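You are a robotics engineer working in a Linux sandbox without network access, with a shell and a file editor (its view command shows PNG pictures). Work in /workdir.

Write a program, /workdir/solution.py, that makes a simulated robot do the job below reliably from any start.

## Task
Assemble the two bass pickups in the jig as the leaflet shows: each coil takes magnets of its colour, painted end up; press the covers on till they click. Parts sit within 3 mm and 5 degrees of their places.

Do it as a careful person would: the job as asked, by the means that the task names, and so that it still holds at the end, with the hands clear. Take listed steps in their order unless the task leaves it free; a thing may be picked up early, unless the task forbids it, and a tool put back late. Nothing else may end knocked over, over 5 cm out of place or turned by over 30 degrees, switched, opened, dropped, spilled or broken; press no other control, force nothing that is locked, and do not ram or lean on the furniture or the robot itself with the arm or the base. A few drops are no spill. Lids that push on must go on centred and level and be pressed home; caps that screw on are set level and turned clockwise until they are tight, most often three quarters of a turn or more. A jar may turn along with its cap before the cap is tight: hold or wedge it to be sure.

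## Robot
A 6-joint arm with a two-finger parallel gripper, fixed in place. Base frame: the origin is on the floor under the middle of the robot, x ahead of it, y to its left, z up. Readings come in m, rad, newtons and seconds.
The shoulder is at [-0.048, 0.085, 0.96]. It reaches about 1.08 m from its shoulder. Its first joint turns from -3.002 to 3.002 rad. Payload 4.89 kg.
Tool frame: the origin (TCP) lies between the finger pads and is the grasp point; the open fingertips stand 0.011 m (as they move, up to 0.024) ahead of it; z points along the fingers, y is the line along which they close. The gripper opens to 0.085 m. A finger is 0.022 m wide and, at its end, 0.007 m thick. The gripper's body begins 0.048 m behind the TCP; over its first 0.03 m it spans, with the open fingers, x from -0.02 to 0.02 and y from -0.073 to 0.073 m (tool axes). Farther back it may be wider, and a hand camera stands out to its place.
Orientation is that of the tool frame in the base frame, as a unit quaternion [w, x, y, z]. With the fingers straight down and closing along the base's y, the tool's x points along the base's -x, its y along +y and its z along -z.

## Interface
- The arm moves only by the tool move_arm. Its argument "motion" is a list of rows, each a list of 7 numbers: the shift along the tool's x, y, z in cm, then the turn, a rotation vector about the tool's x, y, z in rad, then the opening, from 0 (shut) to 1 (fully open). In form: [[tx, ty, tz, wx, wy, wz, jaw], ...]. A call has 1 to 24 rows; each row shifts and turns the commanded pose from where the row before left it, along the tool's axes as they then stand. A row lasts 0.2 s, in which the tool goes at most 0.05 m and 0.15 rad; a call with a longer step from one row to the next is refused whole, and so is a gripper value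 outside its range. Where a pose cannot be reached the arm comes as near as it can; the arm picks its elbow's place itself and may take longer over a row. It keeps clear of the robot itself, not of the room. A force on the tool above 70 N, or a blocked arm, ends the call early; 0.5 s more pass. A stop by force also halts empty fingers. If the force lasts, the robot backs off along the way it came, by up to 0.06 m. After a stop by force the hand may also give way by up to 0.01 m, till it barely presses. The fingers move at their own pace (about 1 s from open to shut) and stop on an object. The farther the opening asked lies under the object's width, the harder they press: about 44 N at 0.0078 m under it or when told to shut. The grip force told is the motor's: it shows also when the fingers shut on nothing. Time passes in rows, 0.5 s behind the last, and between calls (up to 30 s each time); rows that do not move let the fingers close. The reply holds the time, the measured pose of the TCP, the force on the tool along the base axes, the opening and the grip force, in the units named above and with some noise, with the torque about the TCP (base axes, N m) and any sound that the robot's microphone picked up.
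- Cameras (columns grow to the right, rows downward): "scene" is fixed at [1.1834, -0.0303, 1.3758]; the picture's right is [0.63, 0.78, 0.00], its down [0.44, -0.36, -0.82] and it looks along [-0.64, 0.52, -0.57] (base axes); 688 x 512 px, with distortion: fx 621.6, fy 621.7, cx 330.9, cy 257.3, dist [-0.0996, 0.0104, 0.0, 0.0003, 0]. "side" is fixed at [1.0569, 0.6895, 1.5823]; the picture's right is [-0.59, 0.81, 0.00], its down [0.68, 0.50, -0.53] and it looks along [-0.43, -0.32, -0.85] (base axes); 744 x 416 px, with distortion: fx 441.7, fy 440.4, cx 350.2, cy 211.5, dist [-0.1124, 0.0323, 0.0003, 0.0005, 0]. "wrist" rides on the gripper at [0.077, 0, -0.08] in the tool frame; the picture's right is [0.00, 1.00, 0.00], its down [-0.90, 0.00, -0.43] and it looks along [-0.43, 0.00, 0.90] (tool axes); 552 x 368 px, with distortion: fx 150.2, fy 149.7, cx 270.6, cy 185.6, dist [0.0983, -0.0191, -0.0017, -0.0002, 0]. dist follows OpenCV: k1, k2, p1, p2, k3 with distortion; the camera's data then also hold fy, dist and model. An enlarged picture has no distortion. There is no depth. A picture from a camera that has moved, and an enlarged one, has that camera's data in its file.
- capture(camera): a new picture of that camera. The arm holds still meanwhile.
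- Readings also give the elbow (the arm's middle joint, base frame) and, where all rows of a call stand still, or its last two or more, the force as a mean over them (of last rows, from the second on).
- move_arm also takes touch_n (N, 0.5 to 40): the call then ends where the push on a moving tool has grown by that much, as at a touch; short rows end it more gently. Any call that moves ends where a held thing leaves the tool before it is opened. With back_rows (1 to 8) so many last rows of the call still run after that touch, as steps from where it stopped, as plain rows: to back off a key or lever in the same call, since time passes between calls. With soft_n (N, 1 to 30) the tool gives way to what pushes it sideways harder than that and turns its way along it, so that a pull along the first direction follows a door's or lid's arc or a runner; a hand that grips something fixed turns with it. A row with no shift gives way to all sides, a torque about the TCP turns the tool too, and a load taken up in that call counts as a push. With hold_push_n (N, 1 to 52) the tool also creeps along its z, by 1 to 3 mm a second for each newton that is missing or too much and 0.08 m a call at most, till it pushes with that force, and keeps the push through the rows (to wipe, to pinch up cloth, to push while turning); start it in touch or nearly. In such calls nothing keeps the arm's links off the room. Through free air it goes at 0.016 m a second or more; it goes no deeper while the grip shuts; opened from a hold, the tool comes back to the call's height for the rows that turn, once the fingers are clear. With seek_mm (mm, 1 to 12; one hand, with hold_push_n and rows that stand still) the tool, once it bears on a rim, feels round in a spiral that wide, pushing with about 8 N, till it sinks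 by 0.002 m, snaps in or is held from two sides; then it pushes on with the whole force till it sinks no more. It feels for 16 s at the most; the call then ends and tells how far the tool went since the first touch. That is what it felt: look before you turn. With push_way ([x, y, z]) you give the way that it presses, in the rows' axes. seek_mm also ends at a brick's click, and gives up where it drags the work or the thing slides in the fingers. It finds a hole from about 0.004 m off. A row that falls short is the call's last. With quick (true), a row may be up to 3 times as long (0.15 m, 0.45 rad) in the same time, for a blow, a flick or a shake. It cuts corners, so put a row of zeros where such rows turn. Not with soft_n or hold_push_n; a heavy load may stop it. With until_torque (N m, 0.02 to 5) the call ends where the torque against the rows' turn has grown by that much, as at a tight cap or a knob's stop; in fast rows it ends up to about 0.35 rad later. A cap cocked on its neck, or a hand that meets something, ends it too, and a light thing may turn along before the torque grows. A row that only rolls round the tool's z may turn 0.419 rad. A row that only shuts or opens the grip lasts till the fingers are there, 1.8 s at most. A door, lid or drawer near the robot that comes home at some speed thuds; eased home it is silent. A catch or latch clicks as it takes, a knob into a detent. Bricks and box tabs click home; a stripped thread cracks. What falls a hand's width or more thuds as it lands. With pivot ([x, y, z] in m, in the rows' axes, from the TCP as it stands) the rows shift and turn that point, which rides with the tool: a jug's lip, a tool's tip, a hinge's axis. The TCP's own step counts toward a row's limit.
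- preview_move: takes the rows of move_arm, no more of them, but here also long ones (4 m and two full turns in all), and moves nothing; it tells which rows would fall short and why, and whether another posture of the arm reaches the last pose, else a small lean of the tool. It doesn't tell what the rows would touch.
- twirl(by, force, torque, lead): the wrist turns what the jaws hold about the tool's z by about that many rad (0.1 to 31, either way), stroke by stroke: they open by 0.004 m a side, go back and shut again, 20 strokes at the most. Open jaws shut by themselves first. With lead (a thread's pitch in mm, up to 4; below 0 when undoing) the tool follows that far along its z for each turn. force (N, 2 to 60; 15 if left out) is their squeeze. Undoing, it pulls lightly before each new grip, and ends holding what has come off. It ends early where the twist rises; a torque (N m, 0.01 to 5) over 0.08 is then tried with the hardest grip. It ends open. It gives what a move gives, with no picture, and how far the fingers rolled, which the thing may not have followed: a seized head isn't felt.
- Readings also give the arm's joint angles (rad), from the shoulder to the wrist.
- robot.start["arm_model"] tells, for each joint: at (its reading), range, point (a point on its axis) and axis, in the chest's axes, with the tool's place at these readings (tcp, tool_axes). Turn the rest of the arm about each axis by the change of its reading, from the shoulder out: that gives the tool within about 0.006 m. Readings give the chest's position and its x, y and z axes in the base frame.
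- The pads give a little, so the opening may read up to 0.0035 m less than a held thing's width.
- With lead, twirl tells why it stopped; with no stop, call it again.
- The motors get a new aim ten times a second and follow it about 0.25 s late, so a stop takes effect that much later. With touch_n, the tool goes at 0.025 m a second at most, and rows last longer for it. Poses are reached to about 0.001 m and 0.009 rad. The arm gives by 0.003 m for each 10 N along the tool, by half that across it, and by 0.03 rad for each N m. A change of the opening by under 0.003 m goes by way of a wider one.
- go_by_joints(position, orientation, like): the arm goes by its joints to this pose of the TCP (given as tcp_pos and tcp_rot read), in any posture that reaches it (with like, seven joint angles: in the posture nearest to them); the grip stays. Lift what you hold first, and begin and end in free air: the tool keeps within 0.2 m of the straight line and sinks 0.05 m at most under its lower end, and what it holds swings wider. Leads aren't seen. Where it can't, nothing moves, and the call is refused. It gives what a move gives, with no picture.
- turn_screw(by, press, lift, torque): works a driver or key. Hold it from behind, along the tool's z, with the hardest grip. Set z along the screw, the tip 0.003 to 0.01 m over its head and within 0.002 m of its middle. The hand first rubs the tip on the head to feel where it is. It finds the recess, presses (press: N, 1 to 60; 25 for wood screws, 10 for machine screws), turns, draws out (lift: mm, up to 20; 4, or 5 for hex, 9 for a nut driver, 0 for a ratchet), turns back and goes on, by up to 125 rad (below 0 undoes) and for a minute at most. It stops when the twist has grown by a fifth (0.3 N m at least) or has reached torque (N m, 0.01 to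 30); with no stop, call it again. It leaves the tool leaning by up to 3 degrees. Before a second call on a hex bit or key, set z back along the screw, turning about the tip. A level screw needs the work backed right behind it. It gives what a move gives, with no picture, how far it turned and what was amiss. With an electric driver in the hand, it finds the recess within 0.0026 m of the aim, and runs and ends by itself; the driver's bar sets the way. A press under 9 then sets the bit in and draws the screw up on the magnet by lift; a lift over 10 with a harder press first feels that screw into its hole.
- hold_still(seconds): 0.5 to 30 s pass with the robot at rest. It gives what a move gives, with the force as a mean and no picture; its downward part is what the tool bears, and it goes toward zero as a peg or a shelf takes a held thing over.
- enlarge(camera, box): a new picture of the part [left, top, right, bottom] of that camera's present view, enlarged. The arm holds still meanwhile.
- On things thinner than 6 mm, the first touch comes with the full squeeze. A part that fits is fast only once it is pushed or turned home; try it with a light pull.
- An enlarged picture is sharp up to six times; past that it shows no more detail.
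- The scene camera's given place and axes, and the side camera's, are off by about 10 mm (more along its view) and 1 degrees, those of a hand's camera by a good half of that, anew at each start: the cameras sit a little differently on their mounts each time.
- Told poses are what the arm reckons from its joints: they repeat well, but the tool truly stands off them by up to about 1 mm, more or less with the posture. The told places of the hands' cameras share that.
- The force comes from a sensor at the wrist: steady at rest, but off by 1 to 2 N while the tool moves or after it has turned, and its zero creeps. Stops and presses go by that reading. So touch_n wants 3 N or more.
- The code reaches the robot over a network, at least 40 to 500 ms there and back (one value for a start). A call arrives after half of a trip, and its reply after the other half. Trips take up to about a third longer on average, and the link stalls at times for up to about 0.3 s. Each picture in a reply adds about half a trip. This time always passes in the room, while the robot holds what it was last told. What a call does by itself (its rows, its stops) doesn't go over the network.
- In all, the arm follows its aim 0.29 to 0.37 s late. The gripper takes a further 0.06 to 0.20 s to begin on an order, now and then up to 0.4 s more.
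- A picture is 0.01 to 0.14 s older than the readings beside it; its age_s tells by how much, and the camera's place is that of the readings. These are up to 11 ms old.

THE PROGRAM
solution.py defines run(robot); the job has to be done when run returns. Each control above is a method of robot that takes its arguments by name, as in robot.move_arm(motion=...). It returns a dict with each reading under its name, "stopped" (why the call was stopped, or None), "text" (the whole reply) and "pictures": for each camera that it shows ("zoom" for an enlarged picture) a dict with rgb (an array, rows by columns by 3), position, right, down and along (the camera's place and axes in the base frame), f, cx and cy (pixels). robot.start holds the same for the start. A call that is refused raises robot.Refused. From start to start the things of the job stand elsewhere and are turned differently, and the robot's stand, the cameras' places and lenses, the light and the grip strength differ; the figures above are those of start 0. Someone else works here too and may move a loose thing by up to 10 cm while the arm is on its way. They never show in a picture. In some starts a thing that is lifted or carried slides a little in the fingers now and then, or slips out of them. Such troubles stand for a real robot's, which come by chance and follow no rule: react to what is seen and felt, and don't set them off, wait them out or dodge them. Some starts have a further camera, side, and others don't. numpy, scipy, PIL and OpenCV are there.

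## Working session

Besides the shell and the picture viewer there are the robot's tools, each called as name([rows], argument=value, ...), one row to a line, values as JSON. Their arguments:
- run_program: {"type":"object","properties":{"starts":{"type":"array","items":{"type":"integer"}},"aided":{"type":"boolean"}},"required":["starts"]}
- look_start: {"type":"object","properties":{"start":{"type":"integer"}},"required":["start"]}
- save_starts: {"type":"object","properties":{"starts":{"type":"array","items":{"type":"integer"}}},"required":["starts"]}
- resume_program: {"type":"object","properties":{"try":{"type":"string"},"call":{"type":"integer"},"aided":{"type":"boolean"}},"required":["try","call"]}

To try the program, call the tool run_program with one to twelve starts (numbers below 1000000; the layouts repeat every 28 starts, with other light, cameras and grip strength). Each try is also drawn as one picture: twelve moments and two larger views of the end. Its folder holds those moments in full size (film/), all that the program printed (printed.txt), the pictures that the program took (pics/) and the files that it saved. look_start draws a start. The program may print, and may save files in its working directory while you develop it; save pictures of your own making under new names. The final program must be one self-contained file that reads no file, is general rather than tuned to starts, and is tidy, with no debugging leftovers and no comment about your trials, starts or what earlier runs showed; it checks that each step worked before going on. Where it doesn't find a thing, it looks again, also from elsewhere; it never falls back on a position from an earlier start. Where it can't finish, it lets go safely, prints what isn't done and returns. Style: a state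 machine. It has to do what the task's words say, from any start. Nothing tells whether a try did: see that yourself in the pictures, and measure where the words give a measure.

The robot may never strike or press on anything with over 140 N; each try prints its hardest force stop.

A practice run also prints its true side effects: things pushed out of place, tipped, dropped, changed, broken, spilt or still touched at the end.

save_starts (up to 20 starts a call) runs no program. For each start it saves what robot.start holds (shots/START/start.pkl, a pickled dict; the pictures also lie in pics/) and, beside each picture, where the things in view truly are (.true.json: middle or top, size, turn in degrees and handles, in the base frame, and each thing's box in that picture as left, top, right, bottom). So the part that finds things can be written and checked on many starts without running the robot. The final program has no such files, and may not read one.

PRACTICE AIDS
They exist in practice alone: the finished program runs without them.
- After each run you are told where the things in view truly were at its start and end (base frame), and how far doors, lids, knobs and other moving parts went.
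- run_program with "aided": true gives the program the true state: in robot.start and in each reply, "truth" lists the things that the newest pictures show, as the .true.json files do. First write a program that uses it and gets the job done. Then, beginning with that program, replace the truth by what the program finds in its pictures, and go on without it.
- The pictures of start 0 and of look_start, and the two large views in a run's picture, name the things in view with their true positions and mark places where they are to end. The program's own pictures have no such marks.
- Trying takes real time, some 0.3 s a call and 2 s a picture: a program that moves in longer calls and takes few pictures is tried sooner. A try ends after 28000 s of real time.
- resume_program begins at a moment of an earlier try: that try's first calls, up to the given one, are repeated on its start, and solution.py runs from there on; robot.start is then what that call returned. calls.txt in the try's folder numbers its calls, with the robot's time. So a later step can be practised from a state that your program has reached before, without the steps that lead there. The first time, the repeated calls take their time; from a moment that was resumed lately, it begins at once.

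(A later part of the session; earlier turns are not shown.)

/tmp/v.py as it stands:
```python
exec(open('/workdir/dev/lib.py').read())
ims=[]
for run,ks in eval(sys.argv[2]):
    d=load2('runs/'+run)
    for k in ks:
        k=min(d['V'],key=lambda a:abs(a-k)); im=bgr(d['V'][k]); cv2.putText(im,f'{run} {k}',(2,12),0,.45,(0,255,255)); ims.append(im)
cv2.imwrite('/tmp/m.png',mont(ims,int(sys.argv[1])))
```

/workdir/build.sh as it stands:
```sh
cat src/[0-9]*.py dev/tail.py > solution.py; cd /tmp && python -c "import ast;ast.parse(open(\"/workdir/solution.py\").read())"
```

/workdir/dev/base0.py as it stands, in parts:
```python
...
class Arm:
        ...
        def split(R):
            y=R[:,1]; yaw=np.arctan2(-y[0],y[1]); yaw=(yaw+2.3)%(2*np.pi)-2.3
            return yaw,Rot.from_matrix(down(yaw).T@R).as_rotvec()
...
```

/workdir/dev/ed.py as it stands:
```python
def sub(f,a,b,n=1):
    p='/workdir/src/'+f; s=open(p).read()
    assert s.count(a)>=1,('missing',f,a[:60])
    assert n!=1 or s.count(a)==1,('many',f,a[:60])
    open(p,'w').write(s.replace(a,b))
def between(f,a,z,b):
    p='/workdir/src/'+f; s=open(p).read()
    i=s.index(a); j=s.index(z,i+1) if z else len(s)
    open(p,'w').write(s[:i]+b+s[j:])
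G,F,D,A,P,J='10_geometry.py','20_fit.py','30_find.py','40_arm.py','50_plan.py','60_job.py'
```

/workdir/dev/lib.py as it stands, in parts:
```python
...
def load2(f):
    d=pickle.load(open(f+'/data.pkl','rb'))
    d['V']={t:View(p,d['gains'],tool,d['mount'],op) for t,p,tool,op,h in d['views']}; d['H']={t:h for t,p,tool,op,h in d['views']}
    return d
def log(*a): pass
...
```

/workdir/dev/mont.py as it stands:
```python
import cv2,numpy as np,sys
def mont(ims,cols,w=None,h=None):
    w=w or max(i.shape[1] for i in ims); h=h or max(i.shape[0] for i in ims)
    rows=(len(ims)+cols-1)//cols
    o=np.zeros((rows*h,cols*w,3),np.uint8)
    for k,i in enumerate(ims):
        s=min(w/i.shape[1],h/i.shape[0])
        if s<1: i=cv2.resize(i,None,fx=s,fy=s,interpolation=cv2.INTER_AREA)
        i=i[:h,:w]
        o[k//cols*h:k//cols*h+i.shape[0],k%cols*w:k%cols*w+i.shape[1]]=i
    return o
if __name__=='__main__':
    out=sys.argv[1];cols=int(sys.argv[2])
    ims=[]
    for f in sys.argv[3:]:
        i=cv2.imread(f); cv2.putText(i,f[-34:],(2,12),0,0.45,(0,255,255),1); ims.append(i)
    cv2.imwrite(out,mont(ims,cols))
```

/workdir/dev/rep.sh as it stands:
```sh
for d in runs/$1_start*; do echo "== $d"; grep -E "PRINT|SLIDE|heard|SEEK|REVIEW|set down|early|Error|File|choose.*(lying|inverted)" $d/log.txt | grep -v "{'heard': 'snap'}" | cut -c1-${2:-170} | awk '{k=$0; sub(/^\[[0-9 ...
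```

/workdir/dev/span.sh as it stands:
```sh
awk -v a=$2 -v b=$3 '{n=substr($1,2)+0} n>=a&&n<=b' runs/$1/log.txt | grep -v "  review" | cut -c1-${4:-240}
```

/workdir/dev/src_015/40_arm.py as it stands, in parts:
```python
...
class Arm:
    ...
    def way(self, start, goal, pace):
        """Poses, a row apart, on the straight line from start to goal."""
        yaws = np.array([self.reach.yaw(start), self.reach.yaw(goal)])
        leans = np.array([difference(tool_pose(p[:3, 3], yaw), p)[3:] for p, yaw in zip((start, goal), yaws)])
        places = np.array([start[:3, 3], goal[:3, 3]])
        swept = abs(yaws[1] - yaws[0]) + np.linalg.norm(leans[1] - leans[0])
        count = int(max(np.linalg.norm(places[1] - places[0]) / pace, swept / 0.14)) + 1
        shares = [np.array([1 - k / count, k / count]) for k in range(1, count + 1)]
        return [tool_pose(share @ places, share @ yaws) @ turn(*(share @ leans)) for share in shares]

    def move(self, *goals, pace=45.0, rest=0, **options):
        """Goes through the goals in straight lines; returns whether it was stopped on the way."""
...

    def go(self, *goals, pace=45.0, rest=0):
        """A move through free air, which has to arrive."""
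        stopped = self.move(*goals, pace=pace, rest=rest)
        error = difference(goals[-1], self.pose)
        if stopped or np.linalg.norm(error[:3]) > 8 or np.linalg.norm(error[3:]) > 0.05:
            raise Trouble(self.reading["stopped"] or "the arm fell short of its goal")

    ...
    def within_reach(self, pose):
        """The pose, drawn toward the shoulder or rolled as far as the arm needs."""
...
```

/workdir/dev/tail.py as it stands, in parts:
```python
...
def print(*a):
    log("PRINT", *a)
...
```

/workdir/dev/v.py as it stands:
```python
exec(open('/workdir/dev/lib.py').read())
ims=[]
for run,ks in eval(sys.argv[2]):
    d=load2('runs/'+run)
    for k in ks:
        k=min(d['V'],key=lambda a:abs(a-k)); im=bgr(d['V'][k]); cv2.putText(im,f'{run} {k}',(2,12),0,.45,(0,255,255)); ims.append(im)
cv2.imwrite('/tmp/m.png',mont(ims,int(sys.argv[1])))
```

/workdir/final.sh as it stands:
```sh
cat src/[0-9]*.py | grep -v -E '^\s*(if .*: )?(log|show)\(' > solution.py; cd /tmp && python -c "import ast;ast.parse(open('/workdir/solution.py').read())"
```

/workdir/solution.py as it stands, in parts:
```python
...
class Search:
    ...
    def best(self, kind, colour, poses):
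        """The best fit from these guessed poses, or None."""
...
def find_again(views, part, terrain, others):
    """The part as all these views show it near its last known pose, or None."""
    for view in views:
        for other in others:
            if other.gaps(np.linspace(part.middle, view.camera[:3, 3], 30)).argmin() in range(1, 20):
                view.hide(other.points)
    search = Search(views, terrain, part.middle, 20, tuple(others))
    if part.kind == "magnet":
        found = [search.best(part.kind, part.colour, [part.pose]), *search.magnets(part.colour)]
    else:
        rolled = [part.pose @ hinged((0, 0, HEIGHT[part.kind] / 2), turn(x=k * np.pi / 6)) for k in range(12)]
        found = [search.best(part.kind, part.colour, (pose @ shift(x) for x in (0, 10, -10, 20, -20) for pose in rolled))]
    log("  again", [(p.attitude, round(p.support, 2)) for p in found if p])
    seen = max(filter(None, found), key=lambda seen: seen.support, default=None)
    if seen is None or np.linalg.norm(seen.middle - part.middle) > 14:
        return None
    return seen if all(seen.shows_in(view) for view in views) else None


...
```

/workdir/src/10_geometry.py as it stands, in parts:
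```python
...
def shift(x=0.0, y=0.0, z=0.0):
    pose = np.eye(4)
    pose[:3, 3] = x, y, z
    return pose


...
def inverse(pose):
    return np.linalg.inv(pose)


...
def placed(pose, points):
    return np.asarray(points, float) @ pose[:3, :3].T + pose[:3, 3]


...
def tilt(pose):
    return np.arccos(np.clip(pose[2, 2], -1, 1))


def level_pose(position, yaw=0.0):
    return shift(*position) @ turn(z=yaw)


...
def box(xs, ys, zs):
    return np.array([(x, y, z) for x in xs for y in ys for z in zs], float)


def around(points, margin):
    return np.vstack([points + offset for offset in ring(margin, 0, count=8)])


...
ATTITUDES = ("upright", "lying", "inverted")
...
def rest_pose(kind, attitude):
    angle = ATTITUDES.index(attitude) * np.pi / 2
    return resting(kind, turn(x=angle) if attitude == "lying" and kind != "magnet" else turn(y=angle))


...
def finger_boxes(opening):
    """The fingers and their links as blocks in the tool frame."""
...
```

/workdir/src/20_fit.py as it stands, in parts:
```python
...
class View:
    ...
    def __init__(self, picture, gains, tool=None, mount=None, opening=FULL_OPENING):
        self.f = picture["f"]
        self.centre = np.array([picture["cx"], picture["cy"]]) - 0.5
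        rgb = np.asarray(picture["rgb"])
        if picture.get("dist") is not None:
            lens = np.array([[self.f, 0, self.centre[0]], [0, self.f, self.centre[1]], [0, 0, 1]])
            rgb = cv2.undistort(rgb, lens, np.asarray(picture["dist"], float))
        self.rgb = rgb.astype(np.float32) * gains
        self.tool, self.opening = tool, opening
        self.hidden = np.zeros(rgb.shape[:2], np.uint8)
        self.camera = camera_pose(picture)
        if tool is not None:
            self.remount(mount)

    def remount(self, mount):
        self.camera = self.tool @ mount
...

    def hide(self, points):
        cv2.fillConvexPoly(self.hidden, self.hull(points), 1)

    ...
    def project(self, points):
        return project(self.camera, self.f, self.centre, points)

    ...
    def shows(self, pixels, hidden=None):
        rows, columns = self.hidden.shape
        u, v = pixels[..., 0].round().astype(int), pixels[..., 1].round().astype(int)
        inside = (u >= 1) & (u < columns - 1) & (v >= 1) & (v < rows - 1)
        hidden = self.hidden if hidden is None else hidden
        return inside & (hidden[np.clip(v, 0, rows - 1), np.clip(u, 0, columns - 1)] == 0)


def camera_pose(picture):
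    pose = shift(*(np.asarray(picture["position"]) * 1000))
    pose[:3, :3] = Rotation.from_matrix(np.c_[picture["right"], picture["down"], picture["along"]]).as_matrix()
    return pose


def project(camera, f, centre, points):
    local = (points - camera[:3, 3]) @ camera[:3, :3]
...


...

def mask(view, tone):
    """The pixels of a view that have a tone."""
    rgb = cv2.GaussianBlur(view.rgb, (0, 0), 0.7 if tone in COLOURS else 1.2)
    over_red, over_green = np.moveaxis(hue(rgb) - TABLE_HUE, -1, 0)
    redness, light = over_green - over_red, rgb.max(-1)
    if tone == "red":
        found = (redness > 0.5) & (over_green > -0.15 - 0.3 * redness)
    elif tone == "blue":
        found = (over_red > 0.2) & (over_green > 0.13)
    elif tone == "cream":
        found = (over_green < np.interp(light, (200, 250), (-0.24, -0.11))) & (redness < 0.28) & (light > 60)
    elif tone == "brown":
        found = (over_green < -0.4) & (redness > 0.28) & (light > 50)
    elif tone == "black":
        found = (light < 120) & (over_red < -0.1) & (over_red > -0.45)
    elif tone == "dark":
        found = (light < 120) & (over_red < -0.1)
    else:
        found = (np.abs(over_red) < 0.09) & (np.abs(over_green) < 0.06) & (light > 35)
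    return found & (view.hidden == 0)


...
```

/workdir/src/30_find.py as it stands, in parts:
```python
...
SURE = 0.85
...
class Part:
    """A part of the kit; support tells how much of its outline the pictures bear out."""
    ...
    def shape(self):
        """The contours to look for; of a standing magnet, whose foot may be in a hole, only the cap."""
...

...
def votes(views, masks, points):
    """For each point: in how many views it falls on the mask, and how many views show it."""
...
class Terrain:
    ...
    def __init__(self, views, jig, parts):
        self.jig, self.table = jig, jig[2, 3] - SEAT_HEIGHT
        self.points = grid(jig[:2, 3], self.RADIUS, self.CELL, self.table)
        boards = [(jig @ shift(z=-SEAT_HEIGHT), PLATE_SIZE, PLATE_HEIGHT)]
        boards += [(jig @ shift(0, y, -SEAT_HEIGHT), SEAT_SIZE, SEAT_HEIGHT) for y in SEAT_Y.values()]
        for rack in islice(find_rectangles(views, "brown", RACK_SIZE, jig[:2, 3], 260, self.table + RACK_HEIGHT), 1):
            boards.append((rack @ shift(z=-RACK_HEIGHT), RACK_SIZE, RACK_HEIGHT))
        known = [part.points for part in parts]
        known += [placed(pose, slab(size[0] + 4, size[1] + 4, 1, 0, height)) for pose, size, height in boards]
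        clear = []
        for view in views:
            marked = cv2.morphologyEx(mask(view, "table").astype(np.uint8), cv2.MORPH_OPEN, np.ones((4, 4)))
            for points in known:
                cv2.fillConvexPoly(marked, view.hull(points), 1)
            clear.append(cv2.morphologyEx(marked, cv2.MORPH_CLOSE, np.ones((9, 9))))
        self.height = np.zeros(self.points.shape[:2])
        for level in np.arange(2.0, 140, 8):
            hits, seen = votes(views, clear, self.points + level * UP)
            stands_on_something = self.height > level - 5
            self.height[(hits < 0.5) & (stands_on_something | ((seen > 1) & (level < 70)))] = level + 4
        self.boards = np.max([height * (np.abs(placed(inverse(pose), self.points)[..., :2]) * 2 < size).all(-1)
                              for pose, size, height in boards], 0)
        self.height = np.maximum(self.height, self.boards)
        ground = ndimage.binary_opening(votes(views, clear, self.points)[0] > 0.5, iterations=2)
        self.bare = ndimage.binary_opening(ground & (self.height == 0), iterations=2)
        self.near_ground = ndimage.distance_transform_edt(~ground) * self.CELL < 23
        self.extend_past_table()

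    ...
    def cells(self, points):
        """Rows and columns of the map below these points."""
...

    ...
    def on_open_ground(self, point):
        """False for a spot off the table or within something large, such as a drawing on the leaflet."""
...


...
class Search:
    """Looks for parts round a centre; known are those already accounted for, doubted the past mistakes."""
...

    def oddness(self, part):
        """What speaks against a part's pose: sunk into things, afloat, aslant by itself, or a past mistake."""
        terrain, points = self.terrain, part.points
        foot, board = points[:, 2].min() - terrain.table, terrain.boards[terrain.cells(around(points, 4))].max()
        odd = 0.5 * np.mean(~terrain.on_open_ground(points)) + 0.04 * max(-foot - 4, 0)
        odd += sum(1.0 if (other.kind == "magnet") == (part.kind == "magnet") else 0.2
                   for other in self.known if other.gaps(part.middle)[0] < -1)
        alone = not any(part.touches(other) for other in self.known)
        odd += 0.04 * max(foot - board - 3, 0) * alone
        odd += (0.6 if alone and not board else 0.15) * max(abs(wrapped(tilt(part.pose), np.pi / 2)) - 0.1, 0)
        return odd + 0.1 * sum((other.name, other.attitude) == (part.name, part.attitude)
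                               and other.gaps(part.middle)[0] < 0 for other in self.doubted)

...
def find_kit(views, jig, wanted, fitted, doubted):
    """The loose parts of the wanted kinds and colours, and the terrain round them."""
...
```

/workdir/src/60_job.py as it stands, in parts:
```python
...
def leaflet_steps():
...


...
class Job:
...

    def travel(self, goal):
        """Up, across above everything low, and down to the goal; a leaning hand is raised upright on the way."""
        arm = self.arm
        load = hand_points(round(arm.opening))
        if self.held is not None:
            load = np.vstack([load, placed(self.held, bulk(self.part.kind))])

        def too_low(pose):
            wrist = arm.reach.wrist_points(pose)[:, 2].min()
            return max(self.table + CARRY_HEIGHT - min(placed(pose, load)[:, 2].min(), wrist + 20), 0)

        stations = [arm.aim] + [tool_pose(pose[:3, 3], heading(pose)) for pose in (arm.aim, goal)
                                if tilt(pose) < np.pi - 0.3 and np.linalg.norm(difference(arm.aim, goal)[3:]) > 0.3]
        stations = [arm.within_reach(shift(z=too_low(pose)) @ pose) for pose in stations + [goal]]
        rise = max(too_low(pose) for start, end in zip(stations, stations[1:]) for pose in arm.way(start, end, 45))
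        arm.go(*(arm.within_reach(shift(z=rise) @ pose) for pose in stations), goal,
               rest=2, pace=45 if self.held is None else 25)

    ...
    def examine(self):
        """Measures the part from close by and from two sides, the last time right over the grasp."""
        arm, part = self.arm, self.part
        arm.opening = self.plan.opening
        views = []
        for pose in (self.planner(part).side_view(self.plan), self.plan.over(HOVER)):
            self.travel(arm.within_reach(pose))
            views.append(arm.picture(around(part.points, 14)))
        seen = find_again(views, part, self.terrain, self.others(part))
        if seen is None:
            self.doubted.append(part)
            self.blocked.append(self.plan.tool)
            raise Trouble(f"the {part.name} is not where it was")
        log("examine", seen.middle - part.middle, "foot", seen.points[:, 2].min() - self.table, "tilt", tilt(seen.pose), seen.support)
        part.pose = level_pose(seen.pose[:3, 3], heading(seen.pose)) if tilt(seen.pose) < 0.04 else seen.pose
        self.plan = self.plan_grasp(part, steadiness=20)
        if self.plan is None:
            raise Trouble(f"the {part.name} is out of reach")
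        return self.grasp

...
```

View /tmp/m.png

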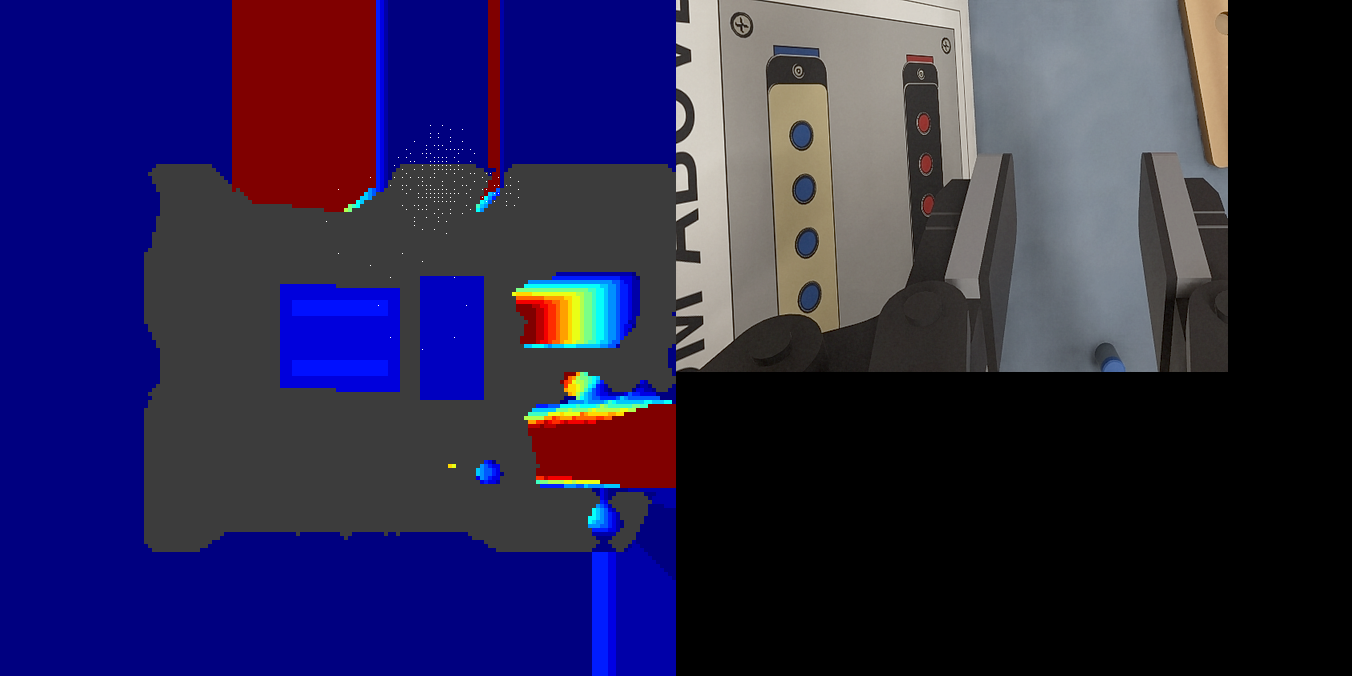

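```bash
cd /workdir && cat > /tmp/e.py <<'E'
exec(open('/workdir/dev/ed.py').read())
sub(A,"swept / 0.14)) + 1","swept / min(pace / 100, 0.14))) + 1")
sub(A,'''    def go(self, *goals, pace=45.0, rest=0):
        """A move through free air, which has to arrive."""
        stopped = self.move(*goals, pace=pace, rest=rest)''','''    def go(self, *goals, **options):
        """A move through free air, which has to arrive."""
        stopped = self.move(*goals, **options)''')
sub(J,"def travel(self, goal):","def travel(self, goal, wary=False):")
sub(J,'''        arm.go(*(arm.within_reach(shift(z=rise) @ pose) for pose in stations), goal,
               rest=2, pace=45 if self.held is None else 25)''','''        manner = {"pace": 5, "touch_n": 8} if wary else {"pace": 45 if self.held is None else 25}
        arm.go(*(arm.within_reach(shift(z=rise) @ pose) for pose in stations), goal, rest=2, **manner)''')
sub(J,"            self.travel(arm.within_reach(pose))\n","            self.travel(arm.within_reach(pose), wary=self.plan.cost > 50 or part.support < SURE)\n")
between(D,"        self.boards = np.max([","        ground = ndimage",'''        levels = [height * (np.abs(placed(inverse(pose), self.points)[..., :2]) * 2 < size).all(-1)
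                  for pose, size, height in boards]
        self.boards = np.max(levels, 0)
        self.jig_core = ndimage.minimum_filter(np.max(levels[:3], 0), 3)
        self.height = np.maximum(self.height, self.boards)
''')
between(D,"    def oddness(self","        odd += sum(1.0",'''    def oddness(self, part):
        """What speaks against a pose: partly unseen, sunk into things, afloat, aslant by itself, or a past mistake."""
        terrain, points = self.terrain, part.points
        heights, board = points[:, 2] - terrain.table, terrain.boards[terrain.cells(around(points, 4))].max()
        shown = np.any([view.shows(view.project(points)) for view in self.views], 0)
        odd = max(0.8 - shown.mean(), 0) + 0.5 * np.mean(~terrain.on_open_ground(points))
        odd += 0.04 * max((terrain.jig_core[terrain.cells(points)] - heights).max() - 4, 0)
''')
sub(D,"max(foot - board - 3, 0)","max(heights.min() - board - 3, 0)")
E
python /tmp/e.py; cat > /tmp/t.py <<'E'
exec(open('/workdir/dev/lib.py').read())
d=load2('runs/023_start15'); ks=sorted(d['V']); jig=d['jig']
V=[d['V'][k] for k in ks if k<=83][-6:]
_b=Search.fitted_to
def ft(self,g):
    p=_b(self,g)
    if p and p.name=='blue coil' and p.support-self.oddness(p)>.5: print(p.middle,round(p.support,2),round(self.oddness(p),2),round(np.degrees(tilt(p.pose))),[round(float(v.shows(v.project(p.points)).mean()),2) for v in V])
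    return p
Search.fitted_to=ft
L,T=find_kit(V,jig,sorted({(s.kind,s.colour) for s in leaflet_steps()}),[],[])
E
python /tmp/t.py
```

```text
[677.47 440.54 766.42] 0.62 0.12 100 [0.55, 0.0, 0.0, 0.0, 0.88, 1.0]
[793.23 602.59 748.02] 0.88 0.22 174 [0.25, 0.0, 0.0, 0.0, 0.38, 0.78]
[652.5  395.97 758.91] 0.84 0.0 180 [0.5, 1.0, 0.93, 1.0, 1.0, 1.0]
[652.5  395.87 759.01] 0.83 0.0 179 [0.5, 1.0, 0.93, 1.0, 1.0, 1.0]
[644.45 440.69 763.47] 0.68 0.13 101 [0.5, 0.0, 0.0, 0.0, 1.0, 1.0]
[677.61 440.56 766.22] 0.63 0.09 100 [0.55, 0.0, 0.0, 0.0, 0.88, 1.0]
[787.81 596.67 752.8 ] 0.82 0.02 98 [0.35, 0.0, 0.0, 0.0, 0.38, 0.88]
[652.51 395.96 758.92] 0.84 0.0 179 [0.5, 1.0, 0.93, 1.0, 1.0, 1.0]
[651.62 394.04 766.27] 0.61 0.06 150 [0.5, 1.0, 0.9, 1.0, 0.88, 1.0]
[652.51 395.99 758.91] 0.84 0.0 180 [0.5, 1.0, 0.93, 1.0, 1.0, 1.0]
[654.8  440.61 765.62] 0.71 0.18 101 [0.5, 0.0, 0.0, 0.0, 1.0, 1.0]
[652.51 395.97 758.91] 0.84 0.0 180 [0.5, 1.0, 0.93, 1.0, 1.0, 1.0]
[652.51 395.89 758.99] 0.83 0.0 179 [0.5, 1.0, 0.93, 1.0, 1.0, 1.0]
[786.63 593.93 757.5 ] 0.87 0.03 98 [0.35, 0.0, 0.0, 0.0, 0.38, 0.88]
[658.63 440.58 766.86] 0.71 0.1 100 [0.5, 0.0, 0.0, 0.0, 1.0, 1.0]
[782.62 590.94 763.08] 0.78 0.07 98 [0.38, 0.0, 0.0, 0.0, 0.38, 0.88]
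[652.58 395.37 759.85] 0.81 0.0 174 [0.5, 1.0, 0.93, 1.0, 1.0, 1.0]
[651.98 394.09 766.6 ] 0.63 0.07 148 [0.5, 1.0, 0.93, 1.0, 0.88, 1.0]
[652.5  396.01 759.04] 0.83 0.0 179 [0.5, 1.0, 0.93, 1.0, 1.0, 1.0]
[658.14 440.57 767.33] 0.71 0.06 100 [0.5, 0.0, 0.0, 0.0, 1.0, 1.0]
[679.18 440.54 767.11] 0.65 0.13 100 [0.6, 0.0, 0.0, 0.0, 0.75, 1.0]
[653.67 394.14 766.95] 0.6 0.07 148 [0.5, 1.0, 0.9, 1.0, 0.88, 1.0]
```

```bash
cd /workdir && grep -n "remount" src/*.py dev/*.py | head; cat > /tmp/e.py <<'E'
exec(open('/workdir/dev/ed.py').read())
sub(F,"def mask(view, tone):","@lru_cache(128)\ndef mask(view, tone):")
between(D,"    def oddness(self","        odd += 0.04 * max((terrain.jig_core",'''    def share_in_own_colours(self, part):
        """How much of a coil or cover has, in the views, the colours that it should have."""
        tones = (part.colour, "dark", "brown") if part.kind == "coil" else (part.colour,)
        masks = [np.any([mask(view, tone) for tone in tones], 0) for view in self.views]
        hits, seen = votes(self.views, masks, placed(part.pose, box(range(-38, 39, 19), (-8, 8), (3, 12))))
        return hits.sum() / max(seen.sum(), 1)

    def oddness(self, part):
        """What speaks against a pose: wrong colours, sunk into things, afloat, aslant by itself, or a past mistake."""
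        terrain, points = self.terrain, part.points
        heights, board = points[:, 2] - terrain.table, terrain.boards[terrain.cells(around(points, 4))].max()
        odd = 0.5 * np.mean(~terrain.on_open_ground(points))
        if part.kind != "magnet":
            odd += max(0.6 - self.share_in_own_colours(part), 0)
''')
E
python /tmp/e.py; cat > /tmp/t.py <<'E'
exec(open('/workdir/dev/lib.py').read())
import re
d=load2('runs/023_start15'); ks=sorted(d['V']); jig=d['jig']
V=[d['V'][k] for k in ks if k<=83][-6:]
_b=Search.fitted_to
def ft(self,g):
    p=_b(self,g)
    if p and p.name=='blue coil' and p.support>.7: print(p.middle,round(p.support,2),round(self.oddness(p),2),round(np.degrees(tilt(p.pose))),self.share_in_own_colours(p))
    return p
Search.fitted_to=ft
L,T=find_kit(V,jig,sorted({(s.kind,s.colour) for s in leaflet_steps()}),[],[])
Search.fitted_to=_b
# shares for real parts in examine views and surveys
for r in sorted(glob.glob('runs/01[57]_*')+glob.glob('runs/023*')):
    d=load2(r); ks=sorted(d['V']); out=[]; lines=open(r+'/log.txt').read().split('\n')
    for i,l in enumerate(lines):
        m=re.match(r'\[(\d+)\] survey (\d+)',l)
        if m: SV=[d['V'][k] for k in ks if k<=int(m[1])][-int(m[2]):]
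        m=re.match(r'\[(\d+)\] choose (\w+) (coil|cover) \[(.*?)\].*yaw (\S+)',l)
        if m and any('] examine' in x for x in lines[i+1:i+6]):
            att=[a for a in ATTITUDES if a in l] or ['upright']
            mid=np.array(m[4].split(),float); V=[d['V'][k] for k in ks if k>int(m[1])][:2]
            pose=level_pose(mid,float(m[5]))@rest_pose(m[3],att[0]); p=Part(m[3],m[2],pose); p.pose=shift(*(mid-p.middle))@pose
            out.append(f"{m[2][:3]}{att[0][0]} {Search(V,T,mid,1).share_in_own_colours(p):.2f}/{Search(SV,T,mid,1).share_in_own_colours(p):.2f}")
    print(r[5:],*out)
E
python /tmp/t.py
```

```text
src/20_fit.py:36:            self.remount(mount)
src/20_fit.py:38:    def remount(self, mount):
dev/good_015.py:206:            self.remount(mount)
dev/good_015.py:208:    def remount(self, mount):
dev/t10.py:5:    for v in views: v.remount(mt)Traceback (most recent call last):
  File "/tmp/t.py", line 11, in <module>
    L,T=find_kit(V,jig,sorted({(s.kind,s.colour) for s in leaflet_steps()}),[],[])
        ~~~~~~~~^^^^^^^^^^^^^^^^^^^^^^^^^^^^^^^^^^^^^^^^^^^^^^^^^^^^^^^^^^^^^^^^^^
  File "/workdir/src/30_find.py", line 296, in find_kit
    flat = {(kind, colour): search.best(kind, colour, search.flat_guesses(kind, colour))
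                            ~~~~~~~~~~~^^^^^^^^^^^^^^^^^^^^^^^^^^^^^^^^^^^^^^^^^^^^^^^^^
  File "/workdir/src/30_find.py", line 208, in best
    part.support -= self.oddness(part)
                    ~~~~~~~~~~~~^^^^^^
  File "/workdir/src/30_find.py", line 194, in oddness
    odd += max(0.6 - self.share_in_own_colours(part), 0)
                     ~~~~~~~~~~~~~~~~~~~~~~~~~^^^^^^
  File "/workdir/src/30_find.py", line 185, in share_in_own_colours
    hits, seen = votes(self.views, masks, placed(part.pose, box(range(-38, 39, 19), (-8, 8), (3, 12))))
                 ~~~~~^^^^^^^^^^^^^^^^^^^^^^^^^^^^^^^^^^^^^^^^^^^^^^^^^^^^^^^^^^^^^^^^^^^^^^^^^^^^^^^^^
  File "/workdir/src/30_find.py", line 66, in votes
    hits += sample(marked.astype(np.float32), pixels) * shown
ValueError: non-broadcastable output operand with shape (20,) doesn't match the broadcast shape (20,20)
```

```bash
cd /workdir && cat > /tmp/e.py <<'E'
exec(open('/workdir/dev/ed.py').read())
sub(D,"(-8, 8), (3, 12))))","(-8, 8), (3, 12)))[None])")
between(F,"        self.tool, self.opening = tool, opening","    def hide(self",'''        self.tool, self.opening = tool, opening
        self.camera = camera_pose(picture) if tool is None else tool @ mount
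        self.hidden = np.zeros(rgb.shape[:2], np.uint8)
        for block in () if tool is None else finger_boxes(opening):
            self.hide(placed(tool, box(*block)))

''')
E
python /tmp/e.py; python /tmp/t.py
```

```text
[793.23 602.59 748.02] 0.88 0.3 174 0.5275298
[793.84 605.26 759.04] 0.99 0.58 130 0.5831854
[792.8  601.73 761.12] 0.95 0.28 85 0.8408203
[652.5  395.97 758.91] 0.84 0.0 180 1.0
[652.5  395.87 759.01] 0.83 0.0 179 1.0
[786.83 601.28 757.73] 0.73 0.41 176 0.67905563
[792.86 597.98 750.65] 0.85 0.85 133 0.33819443
[787.81 596.67 752.8 ] 0.82 0.1 98 0.52377
[652.51 395.96 758.92] 0.84 0.0 179 1.0
[652.51 395.99 758.91] 0.84 0.0 180 1.0
[654.8  440.61 765.62] 0.71 0.18 101 0.99441963
[652.51 395.97 758.91] 0.84 0.0 180 1.0
[652.51 395.89 758.99] 0.83 0.0 179 1.0
[785.19 594.28 765.16] 0.76 0.62 178 0.5711806
[787.71 594.53 758.05] 0.76 0.59 126 0.34592015
[786.63 593.93 757.5 ] 0.87 0.03 98 0.60411006
[658.63 440.58 766.86] 0.71 0.1 100 1.0
[774.94 585.64 777.2 ] 0.73 0.89 174 0.5834099
[776.95 589.3  768.3 ] 0.8 0.86 124 0.411084
[782.62 590.94 763.08] 0.78 0.07 98 0.63321584
[652.58 395.37 759.85] 0.81 0.0 174 1.0
[652.5  396.01 759.04] 0.83 0.0 179 1.0
[658.14 440.57 767.33] 0.71 0.06 100 1.0
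[782.27 587.37 770.64] 0.76 0.9 123 0.4214939
[783.01 585.96 770.87] 0.76 0.46 96 0.62074655
015_start1 bluu 1.00/1.00 bluu 1.00/0.97 redu 1.00/1.00 creu 1.00/1.00 blau 1.00/1.00
015_start2 bluu 1.00/0.99 redu 1.00/1.00 creu 1.00/1.00 blau 0.89/0.96
015_start25 bluu 1.00/1.00 redu 1.00/1.00 creu 1.00/1.00 blau 0.99/0.96
015_start27 bluu 1.00/0.97 redu 1.00/1.00 creu 1.00/0.93 blau 0.99/1.00
015_start3 bluu 1.00/1.00 redu 1.00/1.00 creu 1.00/0.97 blau 1.00/1.00
015_start5 bluu 1.00/1.00 redu 1.00/1.00 creu 1.00/1.00 blau 0.95/1.00
015_start7 bluu 1.00/1.00 redu 1.00/1.00 creu 1.00/0.98 blau 0.94/1.00
015_start8 bluu 1.00/0.98 redu 1.00/1.00 creu 1.00/1.00 blau 1.00/1.00
017_start10 bluu 1.00/1.00 redu 1.00/1.00 creu 1.00/1.00 blau 1.00/0.93
017_start12 bluu 1.00/0.97 redu 1.00/1.00 creu 0.97/1.00 blau 1.00/1.00
017_start16 bluu 1.00/1.00 redu 1.00/1.00
017_start18 bluu 1.00/1.00 redu 1.00/1.00 creu 0.91/1.00 blau 0.88/0.96
017_start21 bluu 1.00/0.97 redu 1.00/1.00
017_start27 bluu 1.00/0.97 redu 1.00/1.00 creu 1.00/0.95 blau 0.89/1.00
023_start14 bluu 1.00/1.00 bluu 1.00/1.00 redu 1.00/1.00 redi 1.00/1.00 redi 1.00/1.00 redl 0.95/1.00 redu 1.00/1.00 creu 1.00/1.00 crei 0.63/0.88 crei 0.78/0.98 creu 1.00/1.00 blau 1.00/1.00 blai 0.87/1.00 blau 1.00/0.99
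023_start15 bluu 1.00/1.00
023_start17 bluu 1.00/0.98 bluu 1.00/1.00 redu 1.00/0.69 redu 1.00/1.00 redu 1.00/1.00 redu 1.00/1.00 creu 1.00/1.00 crei 0.77/0.97 creu 1.00/1.00 blau 0.90/0.94 blau 0.90/0.98
```

```bash
cd /workdir && cat > /tmp/e.py <<'E'
exec(open('/workdir/dev/ed.py').read())
sub(D,"odd += max(0.6 - self.share_in_own_colours(part), 0)","odd += 0.7 * max(0.85 - self.share_in_own_colours(part), 0)")
sub(D,'''        found = [search.best(part.kind, part.colour, (pose @ shift(x) for x in (0, 10, -10, 20, -20) for pose in rolled))]''','''        guesses = (pose @ shift(x) for x in (0, 10, -10, 20, -20) for pose in rolled)
        found = [search.best(part.kind, part.colour, guesses)]''')
E
python /tmp/e.py; sh final.sh; python dev/lint.py; sh build.sh; (echo 'SEED=3; PDROP=dict(coil=1,magnet=.3,cover=1); WHERE=(.3,1); WOBBLE=.1'; cat dev/drop.py) >> solution.py
```

```text
foreign attrs ['CELL', 'RADIUS', 'Refused', '__name__', 'as_matrix', 'as_rotvec', 'capture', 'enlarge', 'fun', 'inv', 'move_arm', 'norm', 'solve', 'x']
long 1414 121
```

run_program(starts=[19,23,24,26], aided=true)

```text
start 19: the program ran to its end; ended at 1351 s after 593 calls; force stops 0; side effects: none; picture: runs/024_start19/film.png
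truly, at the start (base frame, m): red pickup coil middle [0.407, 0.439, 0.748], turned 88.0 degrees; red pole magnet middle [0.411, 0.313, 0.75], turned 20.0 degrees; red pole magnet middle [0.647, 0.29, 0.75], turned -41.0 degrees; red pole magnet middle [0.497, 0.513, 0.75], turned -166.0 degrees; red pole magnet middle [0.625, 0.52, 0.75], turned -66.0 degrees; blue pickup coil middle [0.334, 0.391, 0.748], turned 74.0 degrees; blue pole magnet middle [0.569, 0.28, 0.75], turned 1.0 degrees; blue pole magnet middle [0.587, 0.515, 0.75], turned -58.0 degrees; blue pole magnet middle [0.727, 0.328, 0.75], turned -145.0 degrees; blue pole magnet middle [0.576, 0.251, 0.75], turned 3.0 degrees; black pickup cover middle [0.472, 0.215, 0.748], turned -68.0 degrees; cream pickup cover middle [0.363, 0.237, 0.748], turned -170.0 degrees; spare gear wheel middle [0.705, 0.235, 0.744], turned 180.0 degrees; thumb nut middle [0.829, 0.243, 0.818], turned 180.0 degrees; stripped gear wheel middle [0.829, 0.243, 0.805], turned 180.0 degrees; thumb nut middle [0.829, 0.297, 0.818], turned 180.0 degrees
truly, at the end (base frame, m): red pickup coil middle [0.515, 0.369, 0.768], turned -180.0 degrees; red pole magnet middle [0.411, 0.313, 0.75], turned 20.0 degrees; red pole magnet middle [0.647, 0.29, 0.75], turned -41.0 degrees; red pole magnet middle [0.497, 0.513, 0.75], turned -166.0 degrees; red pole magnet middle [0.625, 0.52, 0.75], turned -66.0 degrees; blue pickup coil middle [0.515, 0.441, 0.768], turned 0.0 degrees; blue pole magnet middle [0.486, 0.441, 0.772], turned 102.0 degrees; blue pole magnet middle [0.471, 0.496, 0.745], turned 104.0 degrees; blue pole magnet middle [0.638, 0.24, 0.745], turned 89.0 degrees; blue pole magnet middle [0.518, 0.465, 0.757],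 turned 103.0 degrees; black pickup cover middle [0.472, 0.215, 0.748], turned -68.0 degrees; cream pickup cover middle [0.363, 0.237, 0.748], turned -170.0 degrees; spare gear wheel middle [0.705, 0.235, 0.744], turned 180.0 degrees; thumb nut middle [0.829, 0.243, 0.818], turned 180.0 degrees; stripped gear wheel middle [0.829, 0.243, 0.805], turned 180.0 degrees; thumb nut middle [0.829, 0.297, 0.818], turned 180.0 degrees

start 23: the program ran to its end; ended at 952 s after 500 calls; force stops 0; side effects: none; picture: runs/024_start23/film.png
truly, at the start (base frame, m): red pickup coil middle [0.465, 0.616, 0.748], turned -3.0 degrees; red pole magnet middle [0.368, 0.303, 0.75], turned -146.0 degrees; red pole magnet middle [0.647, 0.329, 0.75], turned 99.0 degrees; red pole magnet middle [0.596, 0.638, 0.75], turned 82.0 degrees; red pole magnet middle [0.588, 0.603, 0.75], turned 160.0 degrees; blue pickup coil middle [0.38, 0.513, 0.748], turned -73.0 degrees; blue pole magnet middle [0.707, 0.383, 0.75], turned -52.0 degrees; blue pole magnet middle [0.572, 0.414, 0.75], turned 110.0 degrees; blue pole magnet middle [0.457, 0.432, 0.75], turned 121.0 degrees; blue pole magnet middle [0.748, 0.649, 0.75], turned 25.0 degrees; black pickup cover middle [0.56, 0.36, 0.748], turned -9.0 degrees; cream pickup cover middle [0.385, 0.391, 0.748], turned 140.0 degrees
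truly, at the end (base frame, m): red pickup coil middle [0.515, 0.469, 0.768], turned 0.0 degrees; red pole magnet middle [0.505, 0.469, 0.772], turned 124.0 degrees; red pole magnet middle [0.486, 0.469, 0.772], turned 12.0 degrees; red pole magnet middle [0.543, 0.469, 0.772], turned 99.0 degrees; red pole magnet middle [0.524, 0.469, 0.772], turned 73.0 degrees; blue pickup coil middle [0.515, 0.541, 0.768], turned 0.0 degrees; blue pole magnet middle [0.505, 0.541, 0.772], turned -95.0 degrees; blue pole magnet middle [0.486, 0.541, 0.772], turned 16.0 degrees; blue pole magnet middle [0.543, 0.541, 0.772], turned 20.0 degrees; blue pole magnet middle [0.524, 0.541, 0.772], turned -45.0 degrees; black pickup cover middle [0.515, 0.469, 0.771], turned 0.0 degrees; cream pickup cover middle [0.515, 0.541, 0.771], turned 180.0 degrees; magnet rack middle [0.66, 0.505, 0.744], turned 0.0 degrees; leaflet middle [0.523, 0.801, 0.873], turned 5.0 degrees; scrap tray middle [0.81, 0.535, 0.754], turned 0.0 degrees; spare gear wheel middle [0.705, 0.335, 0.744], turned -180.0 degrees

start 24: the program ran to its end; ended at 1222 s after 617 calls; force stops 0; side effects: none; picture: runs/024_start24/film.png
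truly, at the start (base frame, m): red pickup coil middle [0.437, 0.451, 0.748], turned 3.0 degrees; red pole magnet middle [0.667, 0.383, 0.75], turned -29.0 degrees; red pole magnet middle [0.573, 0.365, 0.75], turned -80.0 degrees; red pole magnet middle [0.834, 0.384, 0.75], turned -30.0 degrees; red pole magnet middle [0.609, 0.597, 0.75], turned -54.0 degrees; blue pickup coil middle [0.484, 0.559, 0.748], turned 108.0 degrees; blue pole magnet middle [0.577, 0.581, 0.75], turned 9.0 degrees; blue pole magnet middle [0.673, 0.414, 0.75], turned -137.0 degrees; blue pole magnet middle [0.445, 0.346, 0.75], turned 147.0 degrees; blue pole magnet middle [0.681, 0.613, 0.75], turned -20.0 degrees; black pickup cover middle [0.713, 0.341, 0.748], turned -177.0 degrees; cream pickup cover middle [0.521, 0.299, 0.748], turned 13.0 degrees; spare gear wheel middle [0.805, 0.335, 0.744], turned 180.0 degrees
truly, at the end (base frame, m): red pickup coil middle [0.615, 0.469, 0.768], turned 0.0 degrees; red pole magnet middle [0.605, 0.469, 0.772], turned 56.0 degrees; red pole magnet middle [0.587, 0.469, 0.772], turned 11.0 degrees; red pole magnet middle [0.625, 0.469, 0.772], turned -34.0 degrees; red pole magnet middle [0.643, 0.469, 0.772], turned 10.0 degrees; blue pickup coil middle [0.615, 0.541, 0.768], turned 0.0 degrees; blue pole magnet middle [0.625, 0.541, 0.772], turned 102.0 degrees; blue pole magnet middle [0.605, 0.541, 0.772], turned -55.0 degrees; blue pole magnet middle [0.586, 0.541, 0.772], turned -123.0 degrees; blue pole magnet middle [0.643, 0.541, 0.772], turned 75.0 degrees; black pickup cover middle [0.615, 0.469, 0.771], turned 180.0 degrees; cream pickup cover middle [0.615, 0.541, 0.771], turned 0.0 degrees; leaflet middle [0.639, 0.772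, 0.873], turned -1.0 degrees; magnet rack middle [0.76, 0.505, 0.744], turned 0.0 degrees; scrap tray middle [0.91, 0.535, 0.754], turned 0.0 degrees; spare gear wheel middle [0.805, 0.335, 0.744], turned 180.0 degrees

start 26: the program ran to its end; ended at 1440 s after 673 calls; force stops 0; side effects: none; picture: runs/024_start26/film.png
truly, at the start (base frame, m): red pickup coil middle [0.375, 0.401, 0.748], turned -90.0 degrees; red pole magnet middle [0.431, 0.55, 0.75], turned 180.0 degrees; red pole magnet middle [0.421, 0.333, 0.75], turned -116.0 degrees; red pole magnet middle [0.741, 0.377, 0.75], turned -12.0 degrees; red pole magnet middle [0.639, 0.302, 0.75], turned 86.0 degrees; blue pickup coil middle [0.511, 0.321, 0.748], turned 8.0 degrees; blue pole magnet middle [0.717, 0.531, 0.75], turned -16.0 degrees; blue pole magnet middle [0.488, 0.567, 0.75], turned -131.0 degrees; blue pole magnet middle [0.676, 0.353, 0.75], turned -2.0 degrees; blue pole magnet middle [0.685, 0.563, 0.75], turned -122.0 degrees; black pickup cover middle [0.361, 0.233, 0.748], turned -174.0 degrees; cream pickup cover middle [0.531, 0.248, 0.748], turned -155.0 degrees; spare gear wheel middle [0.705, 0.285, 0.744], turned 180.0 degrees; thumb nut middle [0.829, 0.293, 0.818], turned 180.0 degrees; nylon thrust washer middle [0.829, 0.293, 0.812], turned 180.0 degrees; stripped gear wheel middle [0.829, 0.293, 0.805], turned 180.0 degrees
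truly, at the end (base frame, m): red pickup coil middle [0.515, 0.419, 0.768], turned 0.0 degrees; red pole magnet middle [0.506, 0.419, 0.772], turned -91.0 degrees; red pole magnet middle [0.525, 0.419, 0.772], turned -102.0 degrees; red pole magnet middle [0.537, 0.414, 0.785], turned 173.0 degrees; red pole magnet middle [0.486, 0.419, 0.772], turned -11.0 degrees; blue pickup coil middle [0.515, 0.491, 0.768], turned 0.0 degrees; blue pole magnet middle [0.506, 0.491, 0.772], turned 57.0 degrees; blue pole magnet middle [0.525, 0.491, 0.772], turned 149.0 degrees; blue pole magnet middle [0.487, 0.491, 0.772], turned 84.0 degrees; blue pole magnet middle [0.544, 0.491, 0.772], turned 147.0 degrees; black pickup cover middle [0.361, 0.233, 0.748], turned -174.0 degrees; cream pickup cover middle [0.531, 0.248, 0.748], turned -155.0 degrees; magnet rack middle [0.657, 0.454, 0.744], turned -1.0 degrees; thumb nut middle [0.829, 0.347, 0.818], turned 180.0 degrees; nylon thrust washer middle [0.829, 0.347, 0.812], turned 180.0 degrees; brass gear wheel middle [0.829, 0.347, 0.805], turned 180.0 degrees
```

```bash
cd /workdir; sh dev/rep.sh 024 130 60 | grep -v "dropped on purpose\|set down\|early"
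```

```text
== runs/024_start19
[46] PRINT DROP blue coil [-33.  33.  30.]
[97] PRINT DROP red coil [-19. -22.  30.]
[102] PRINT TRUE red pickup coil [492. 415. 760.] tilt 180
[114] choose red coil [492.01 415.   759.49] cost 369.63 yaw 3.08 lean [53.06 -0.17] inverted False 38.00
[198] PRINT DROP blue magnet [-8. 25. 31.]
[208] PRINT press: the blue magnet is 3.7 mm off its height
[212] PRINT TRUE blue pole magnet [504. 445. 780.] tilt 70
[260]  SEEK 7.26 [-1.03 -0.27 12.96] [ 3.1 -3.8  9.6]
[260] PRINT insert: the blue magnet does not go in
[267] PRINT TRUE blue pole magnet [503. 445. 780.] tilt 80
[313]  SEEK 9.58 [ 2.11 -1.31 14.92] [ 0.5 -0.3  6.6]
[313] PRINT insert: the blue magnet does not go in
[320] PRINT TRUE blue pole magnet [501. 447. 780.] tilt 90
[365]  SEEK 6.40 [ 2.96 -1.24 11.51] [-0.9  2.7  8.8]
[365] PRINT insert: the blue magnet does not go in
[372] PRINT TRUE blue pole magnet [630. 239. 745.] tilt 90
[372] PRINT TRUE blue pole magnet [500. 445. 780.] tilt 90
[400]  SEEK 5.91 [ 0.98  0.15 12.75] [0.5 3.6 7.9]
[400] PRINT insert: the blue magnet does not go in
[407] PRINT TRUE blue pole magnet [572. 506. 745.] tilt 90
[407] PRINT TRUE blue pole magnet [503. 448. 780.] tilt 90
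[417] choose blue magnet [629.57 238.75 745.37] cost 1.58 yaw -0.01 lean [-38.41   0.  ] lying False 20.50
[464] PRINT insert: the arm fell short of its goal
[472] PRINT TRUE blue pole magnet [638. 240. 745.] tilt 90
[472] PRINT TRUE blue pole magnet [518. 465. 757.] tilt 90
[482] choose blue magnet [638.31 240.03 744.58] cost 109.01 yaw -0.05 lean [55.62  0.34] lying False 20.50
[494] PRINT grasp: the fingers met something on their way down
[510] choose blue magnet [569.63 507.53 745.38] cost 125.84 yaw 0.72 lean [ 0.48 -0.  ] lying True 20.50
[528] PRINT TRUE blue pole magnet [410. 510. 745.] tilt 90
[538] choose blue magnet [410.34 506.64 745.2 ] cost 1.47 yaw 3.03 lean [54.62  0.18] lying False 20.50
[542] PRINT TRUE blue pole magnet [471. 496. 745.] tilt 90
[547] PRINT examine: the blue magnet is not where it was
[581] choose blue magnet [638.7  240.88 743.79] cost 40.48 yaw -0.16 lean [52.51  0.03] lying False 20.50
[592] PRINT grasp: the fingers met something on their way down
[593] PRINT Not fitted: blue magnet, blue magnet, blue magnet, red magnet, red magnet, red magnet, red magnet, cream cover, black 
== runs/024_start23
[42] PRINT examine: the blue coil is not where it was
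[66] PRINT carry: stopped in row 8: the held thing left the tool; the commanded pose is now the measured one
[91] SLIDE blue coil [-0.23  0.09 -4.   -0.06  0.11  0.09] 0.97
[111] PRINT DROP red coil [ -0. -16.  31.]
[342] PRINT DROP cream cover [-18.  23.  30.]
[347] PRINT TRUE cream pickup cover [498. 499. 760.] tilt 180
[377] choose cream cover [497.98 498.3  759.48] cost 335.47 yaw -0.07 lean [0.23 0.12] inverted True 8.00
[394] PRINT TRUE cream pickup cover [380. 505. 748.] tilt 180
[404] choose cream cover [379.67 504.39 748.45] cost 3.14 yaw -1.57 lean [52.99 -0.73] inverted False 37.30
[463] PRINT carry: stopped in row 4: the held thing left the tool; the commanded pose is now the measured one
[500] PRINT Both pickups are assembled.
== runs/024_start24
[46] PRINT DROP blue coil [-83.  45.  30.]
[51] PRINT TRUE blue pickup coil [493. 524. 752.] tilt 103
[63] choose blue coil [492.34 524.34 751.61] cost 0.42 yaw 1.99 lean [  0.23 -13.04] lying False 26.50
[65] PRINT TRUE blue pickup coil [500. 603. 752.] tilt 103
[67] PRINT examine: the blue coil is not where it was
[83] choose blue coil [499.83 602.64 751.59] cost 0.42 yaw 1.99 lean [  0.5  -13.86] lying False 26.50
[141] PRINT DROP red coil [-100.  -47.   30.]
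[146] PRINT TRUE red pickup coil [508. 449. 748.] tilt 180
[158] choose red coil [507.91 449.25 747.42] cost 0.81 yaw 2.38 lean [53.22  1.9 ] inverted False 38.00
[348] PRINT DROP red magnet [  3. -21.  30.]
[353] PRINT TRUE red pole magnet [617. 492. 757.] tilt 90
[389] choose red magnet [616.54 491.98 756.61] cost 331.89 yaw 1.89 lean [ 0.11 -0.  ] lying True 15.50
[397] PRINT grasp: the fingers met something on their way down
[413] choose red magnet [616.76 492.04 756.78] cost 368.46 yaw 1.88 lean [1.54 0.47] lying True 15.50
[430] PRINT TRUE red pole magnet [615. 384. 745.] tilt 90
[440] choose red magnet [615.54 381.42 745.21] cost 1.80 yaw -0.23 lean [-36.61   0.01] lying False 20.50
[502] PRINT DROP cream cover [ -59. -108.   31.]
[507] PRINT TRUE cream pickup cover [556. 406. 753.] tilt 90
[519] choose cream cover [556.59 405.68 754.65] cost 1.25 yaw 0.32 lean [0.02 0.64] lying False 26.80
[574] PRINT DROP black cover [ 37. -84.  30.]
[617] PRINT Both pickups are assembled.
== runs/024_start26
[46] PRINT DROP blue coil [ 0.  5. 29.]
[96] PRINT DROP red coil [-70. -45.  30.]
[101] PRINT TRUE red pickup coil [411. 361. 748.] tilt 180
[101] PRINT TRUE red pole magnet [426. 248. 745.] tilt 90
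[113] choose red coil [410.36 360.86 746.66] cost 0.85 yaw 2.42 lean [52.91  1.33] inverted False 38.00
[218] PRINT DROP blue magnet [80. 65. 30.]
[223] PRINT TRUE blue pole magnet [606. 527. 745.] tilt 90
[279] choose blue magnet [610.04 522.23 755.84] cost 0.81 yaw 0.79 lean [-29.22 -29.13] inverted False 20.50
[298] PRINT TRUE blue pole magnet [590. 335. 745.] tilt 90
[308] choose blue magnet [588.53 338.57 745.39] cost 1.05 yaw 0.52 lean [-42.92  -0.01] lying False 20.50
[411] PRINT DROP red magnet [123. -53.  31.]
[416] PRINT TRUE red pole magnet [629. 417. 754.] tilt 90
[446] choose red magnet [427.15 246.57 744.91] cost 62.17 yaw 0.37 lean [-4.35 -0.2 ] lying True 20.50
[466] PRINT TRUE red pole magnet [456. 275. 745.] tilt 90
[494] choose red magnet [454.17 276.66 743.76] cost 0.26 yaw 0.44 lean [53.35  0.02] lying False 20.50
[545] choose red magnet [627.76 416.04 752.62] cost 28.58 yaw -1.17 lean [-37.65  -0.14] lying False 20.50
[581] PRINT DROP red magnet [ 22. -41.  31.]
[604] PRINT examine: the red magnet is not where it was
[638] PRINT survey: no loose red magnet is in sight
[673] PRINT Not fitted: red magnet, cream cover, black cover
```

```bash
cd /workdir && sh dev/span.sh 024_start19 196 232 300; sh dev/span.sh 024_start26 580 640 300; python dev/v.py 3 "[('024_start19',[203,212,267,320]),('024_start26',[586,601,604]),('023_start14',[359,371])]"
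```

```text
[197] grasp 9.30 44.00 [-0.1  0.2  0. ] held [-0.19  0.   34.84]
[198] PRINT DROP blue magnet [-8. 25. 31.]
[199] PRINT carry: dropped on purpose
[206]  touch 3.80
[207]  pressed 8 3.70 
[208] PRINT press: the blue magnet is 3.7 mm off its height
[212] PRINT TRUE blue pole magnet [504. 445. 780.] tilt 70
[224] survey 6 black cover [472 215 748] 0.99 0; cream cover [363 237 748] 1.00 2; blue magnet [587 515 750] 1.00 0; blue magnet [727 328 750] 1.00 0; red magnet [497 513 750] 1.00 0; red magnet [625 520 750] 1.00 0; red magnet [412 313 750] 1.00 0; red magnet [647 290 750] 1.00 0
[580] grasp 9.20 24.60 [0.4 0.3 0. ] held [-0.45  0.   34.34]
[581] PRINT DROP red magnet [ 22. -41.  31.]
[582] PRINT carry: dropped on purpose
[598] survey 6 black cover [361 233 747] 0.98 0; cream cover [531 248 749] 0.99 0; red magnet [827 447 747] 0.78 180; red magnet [538 414 785] 0.65 0
[598] choose red magnet [537.62 414.12 785.49] cost 1.26 yaw 2.79 lean [ 0. -0.] upright False 20.50
[604]   again []
[604] PRINT examine: the red magnet is not where it was
[620] survey 6 black cover [361 233 747] 0.99 0; cream cover [531 247 748] 1.00 0; red magnet [538 414 786] 0.57 0
[638] survey 15 black cover [361 233 748] 0.98 1; cream cover [531 247 748] 0.99 0
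[638] PRINT survey: no loose red magnet is in sight
```

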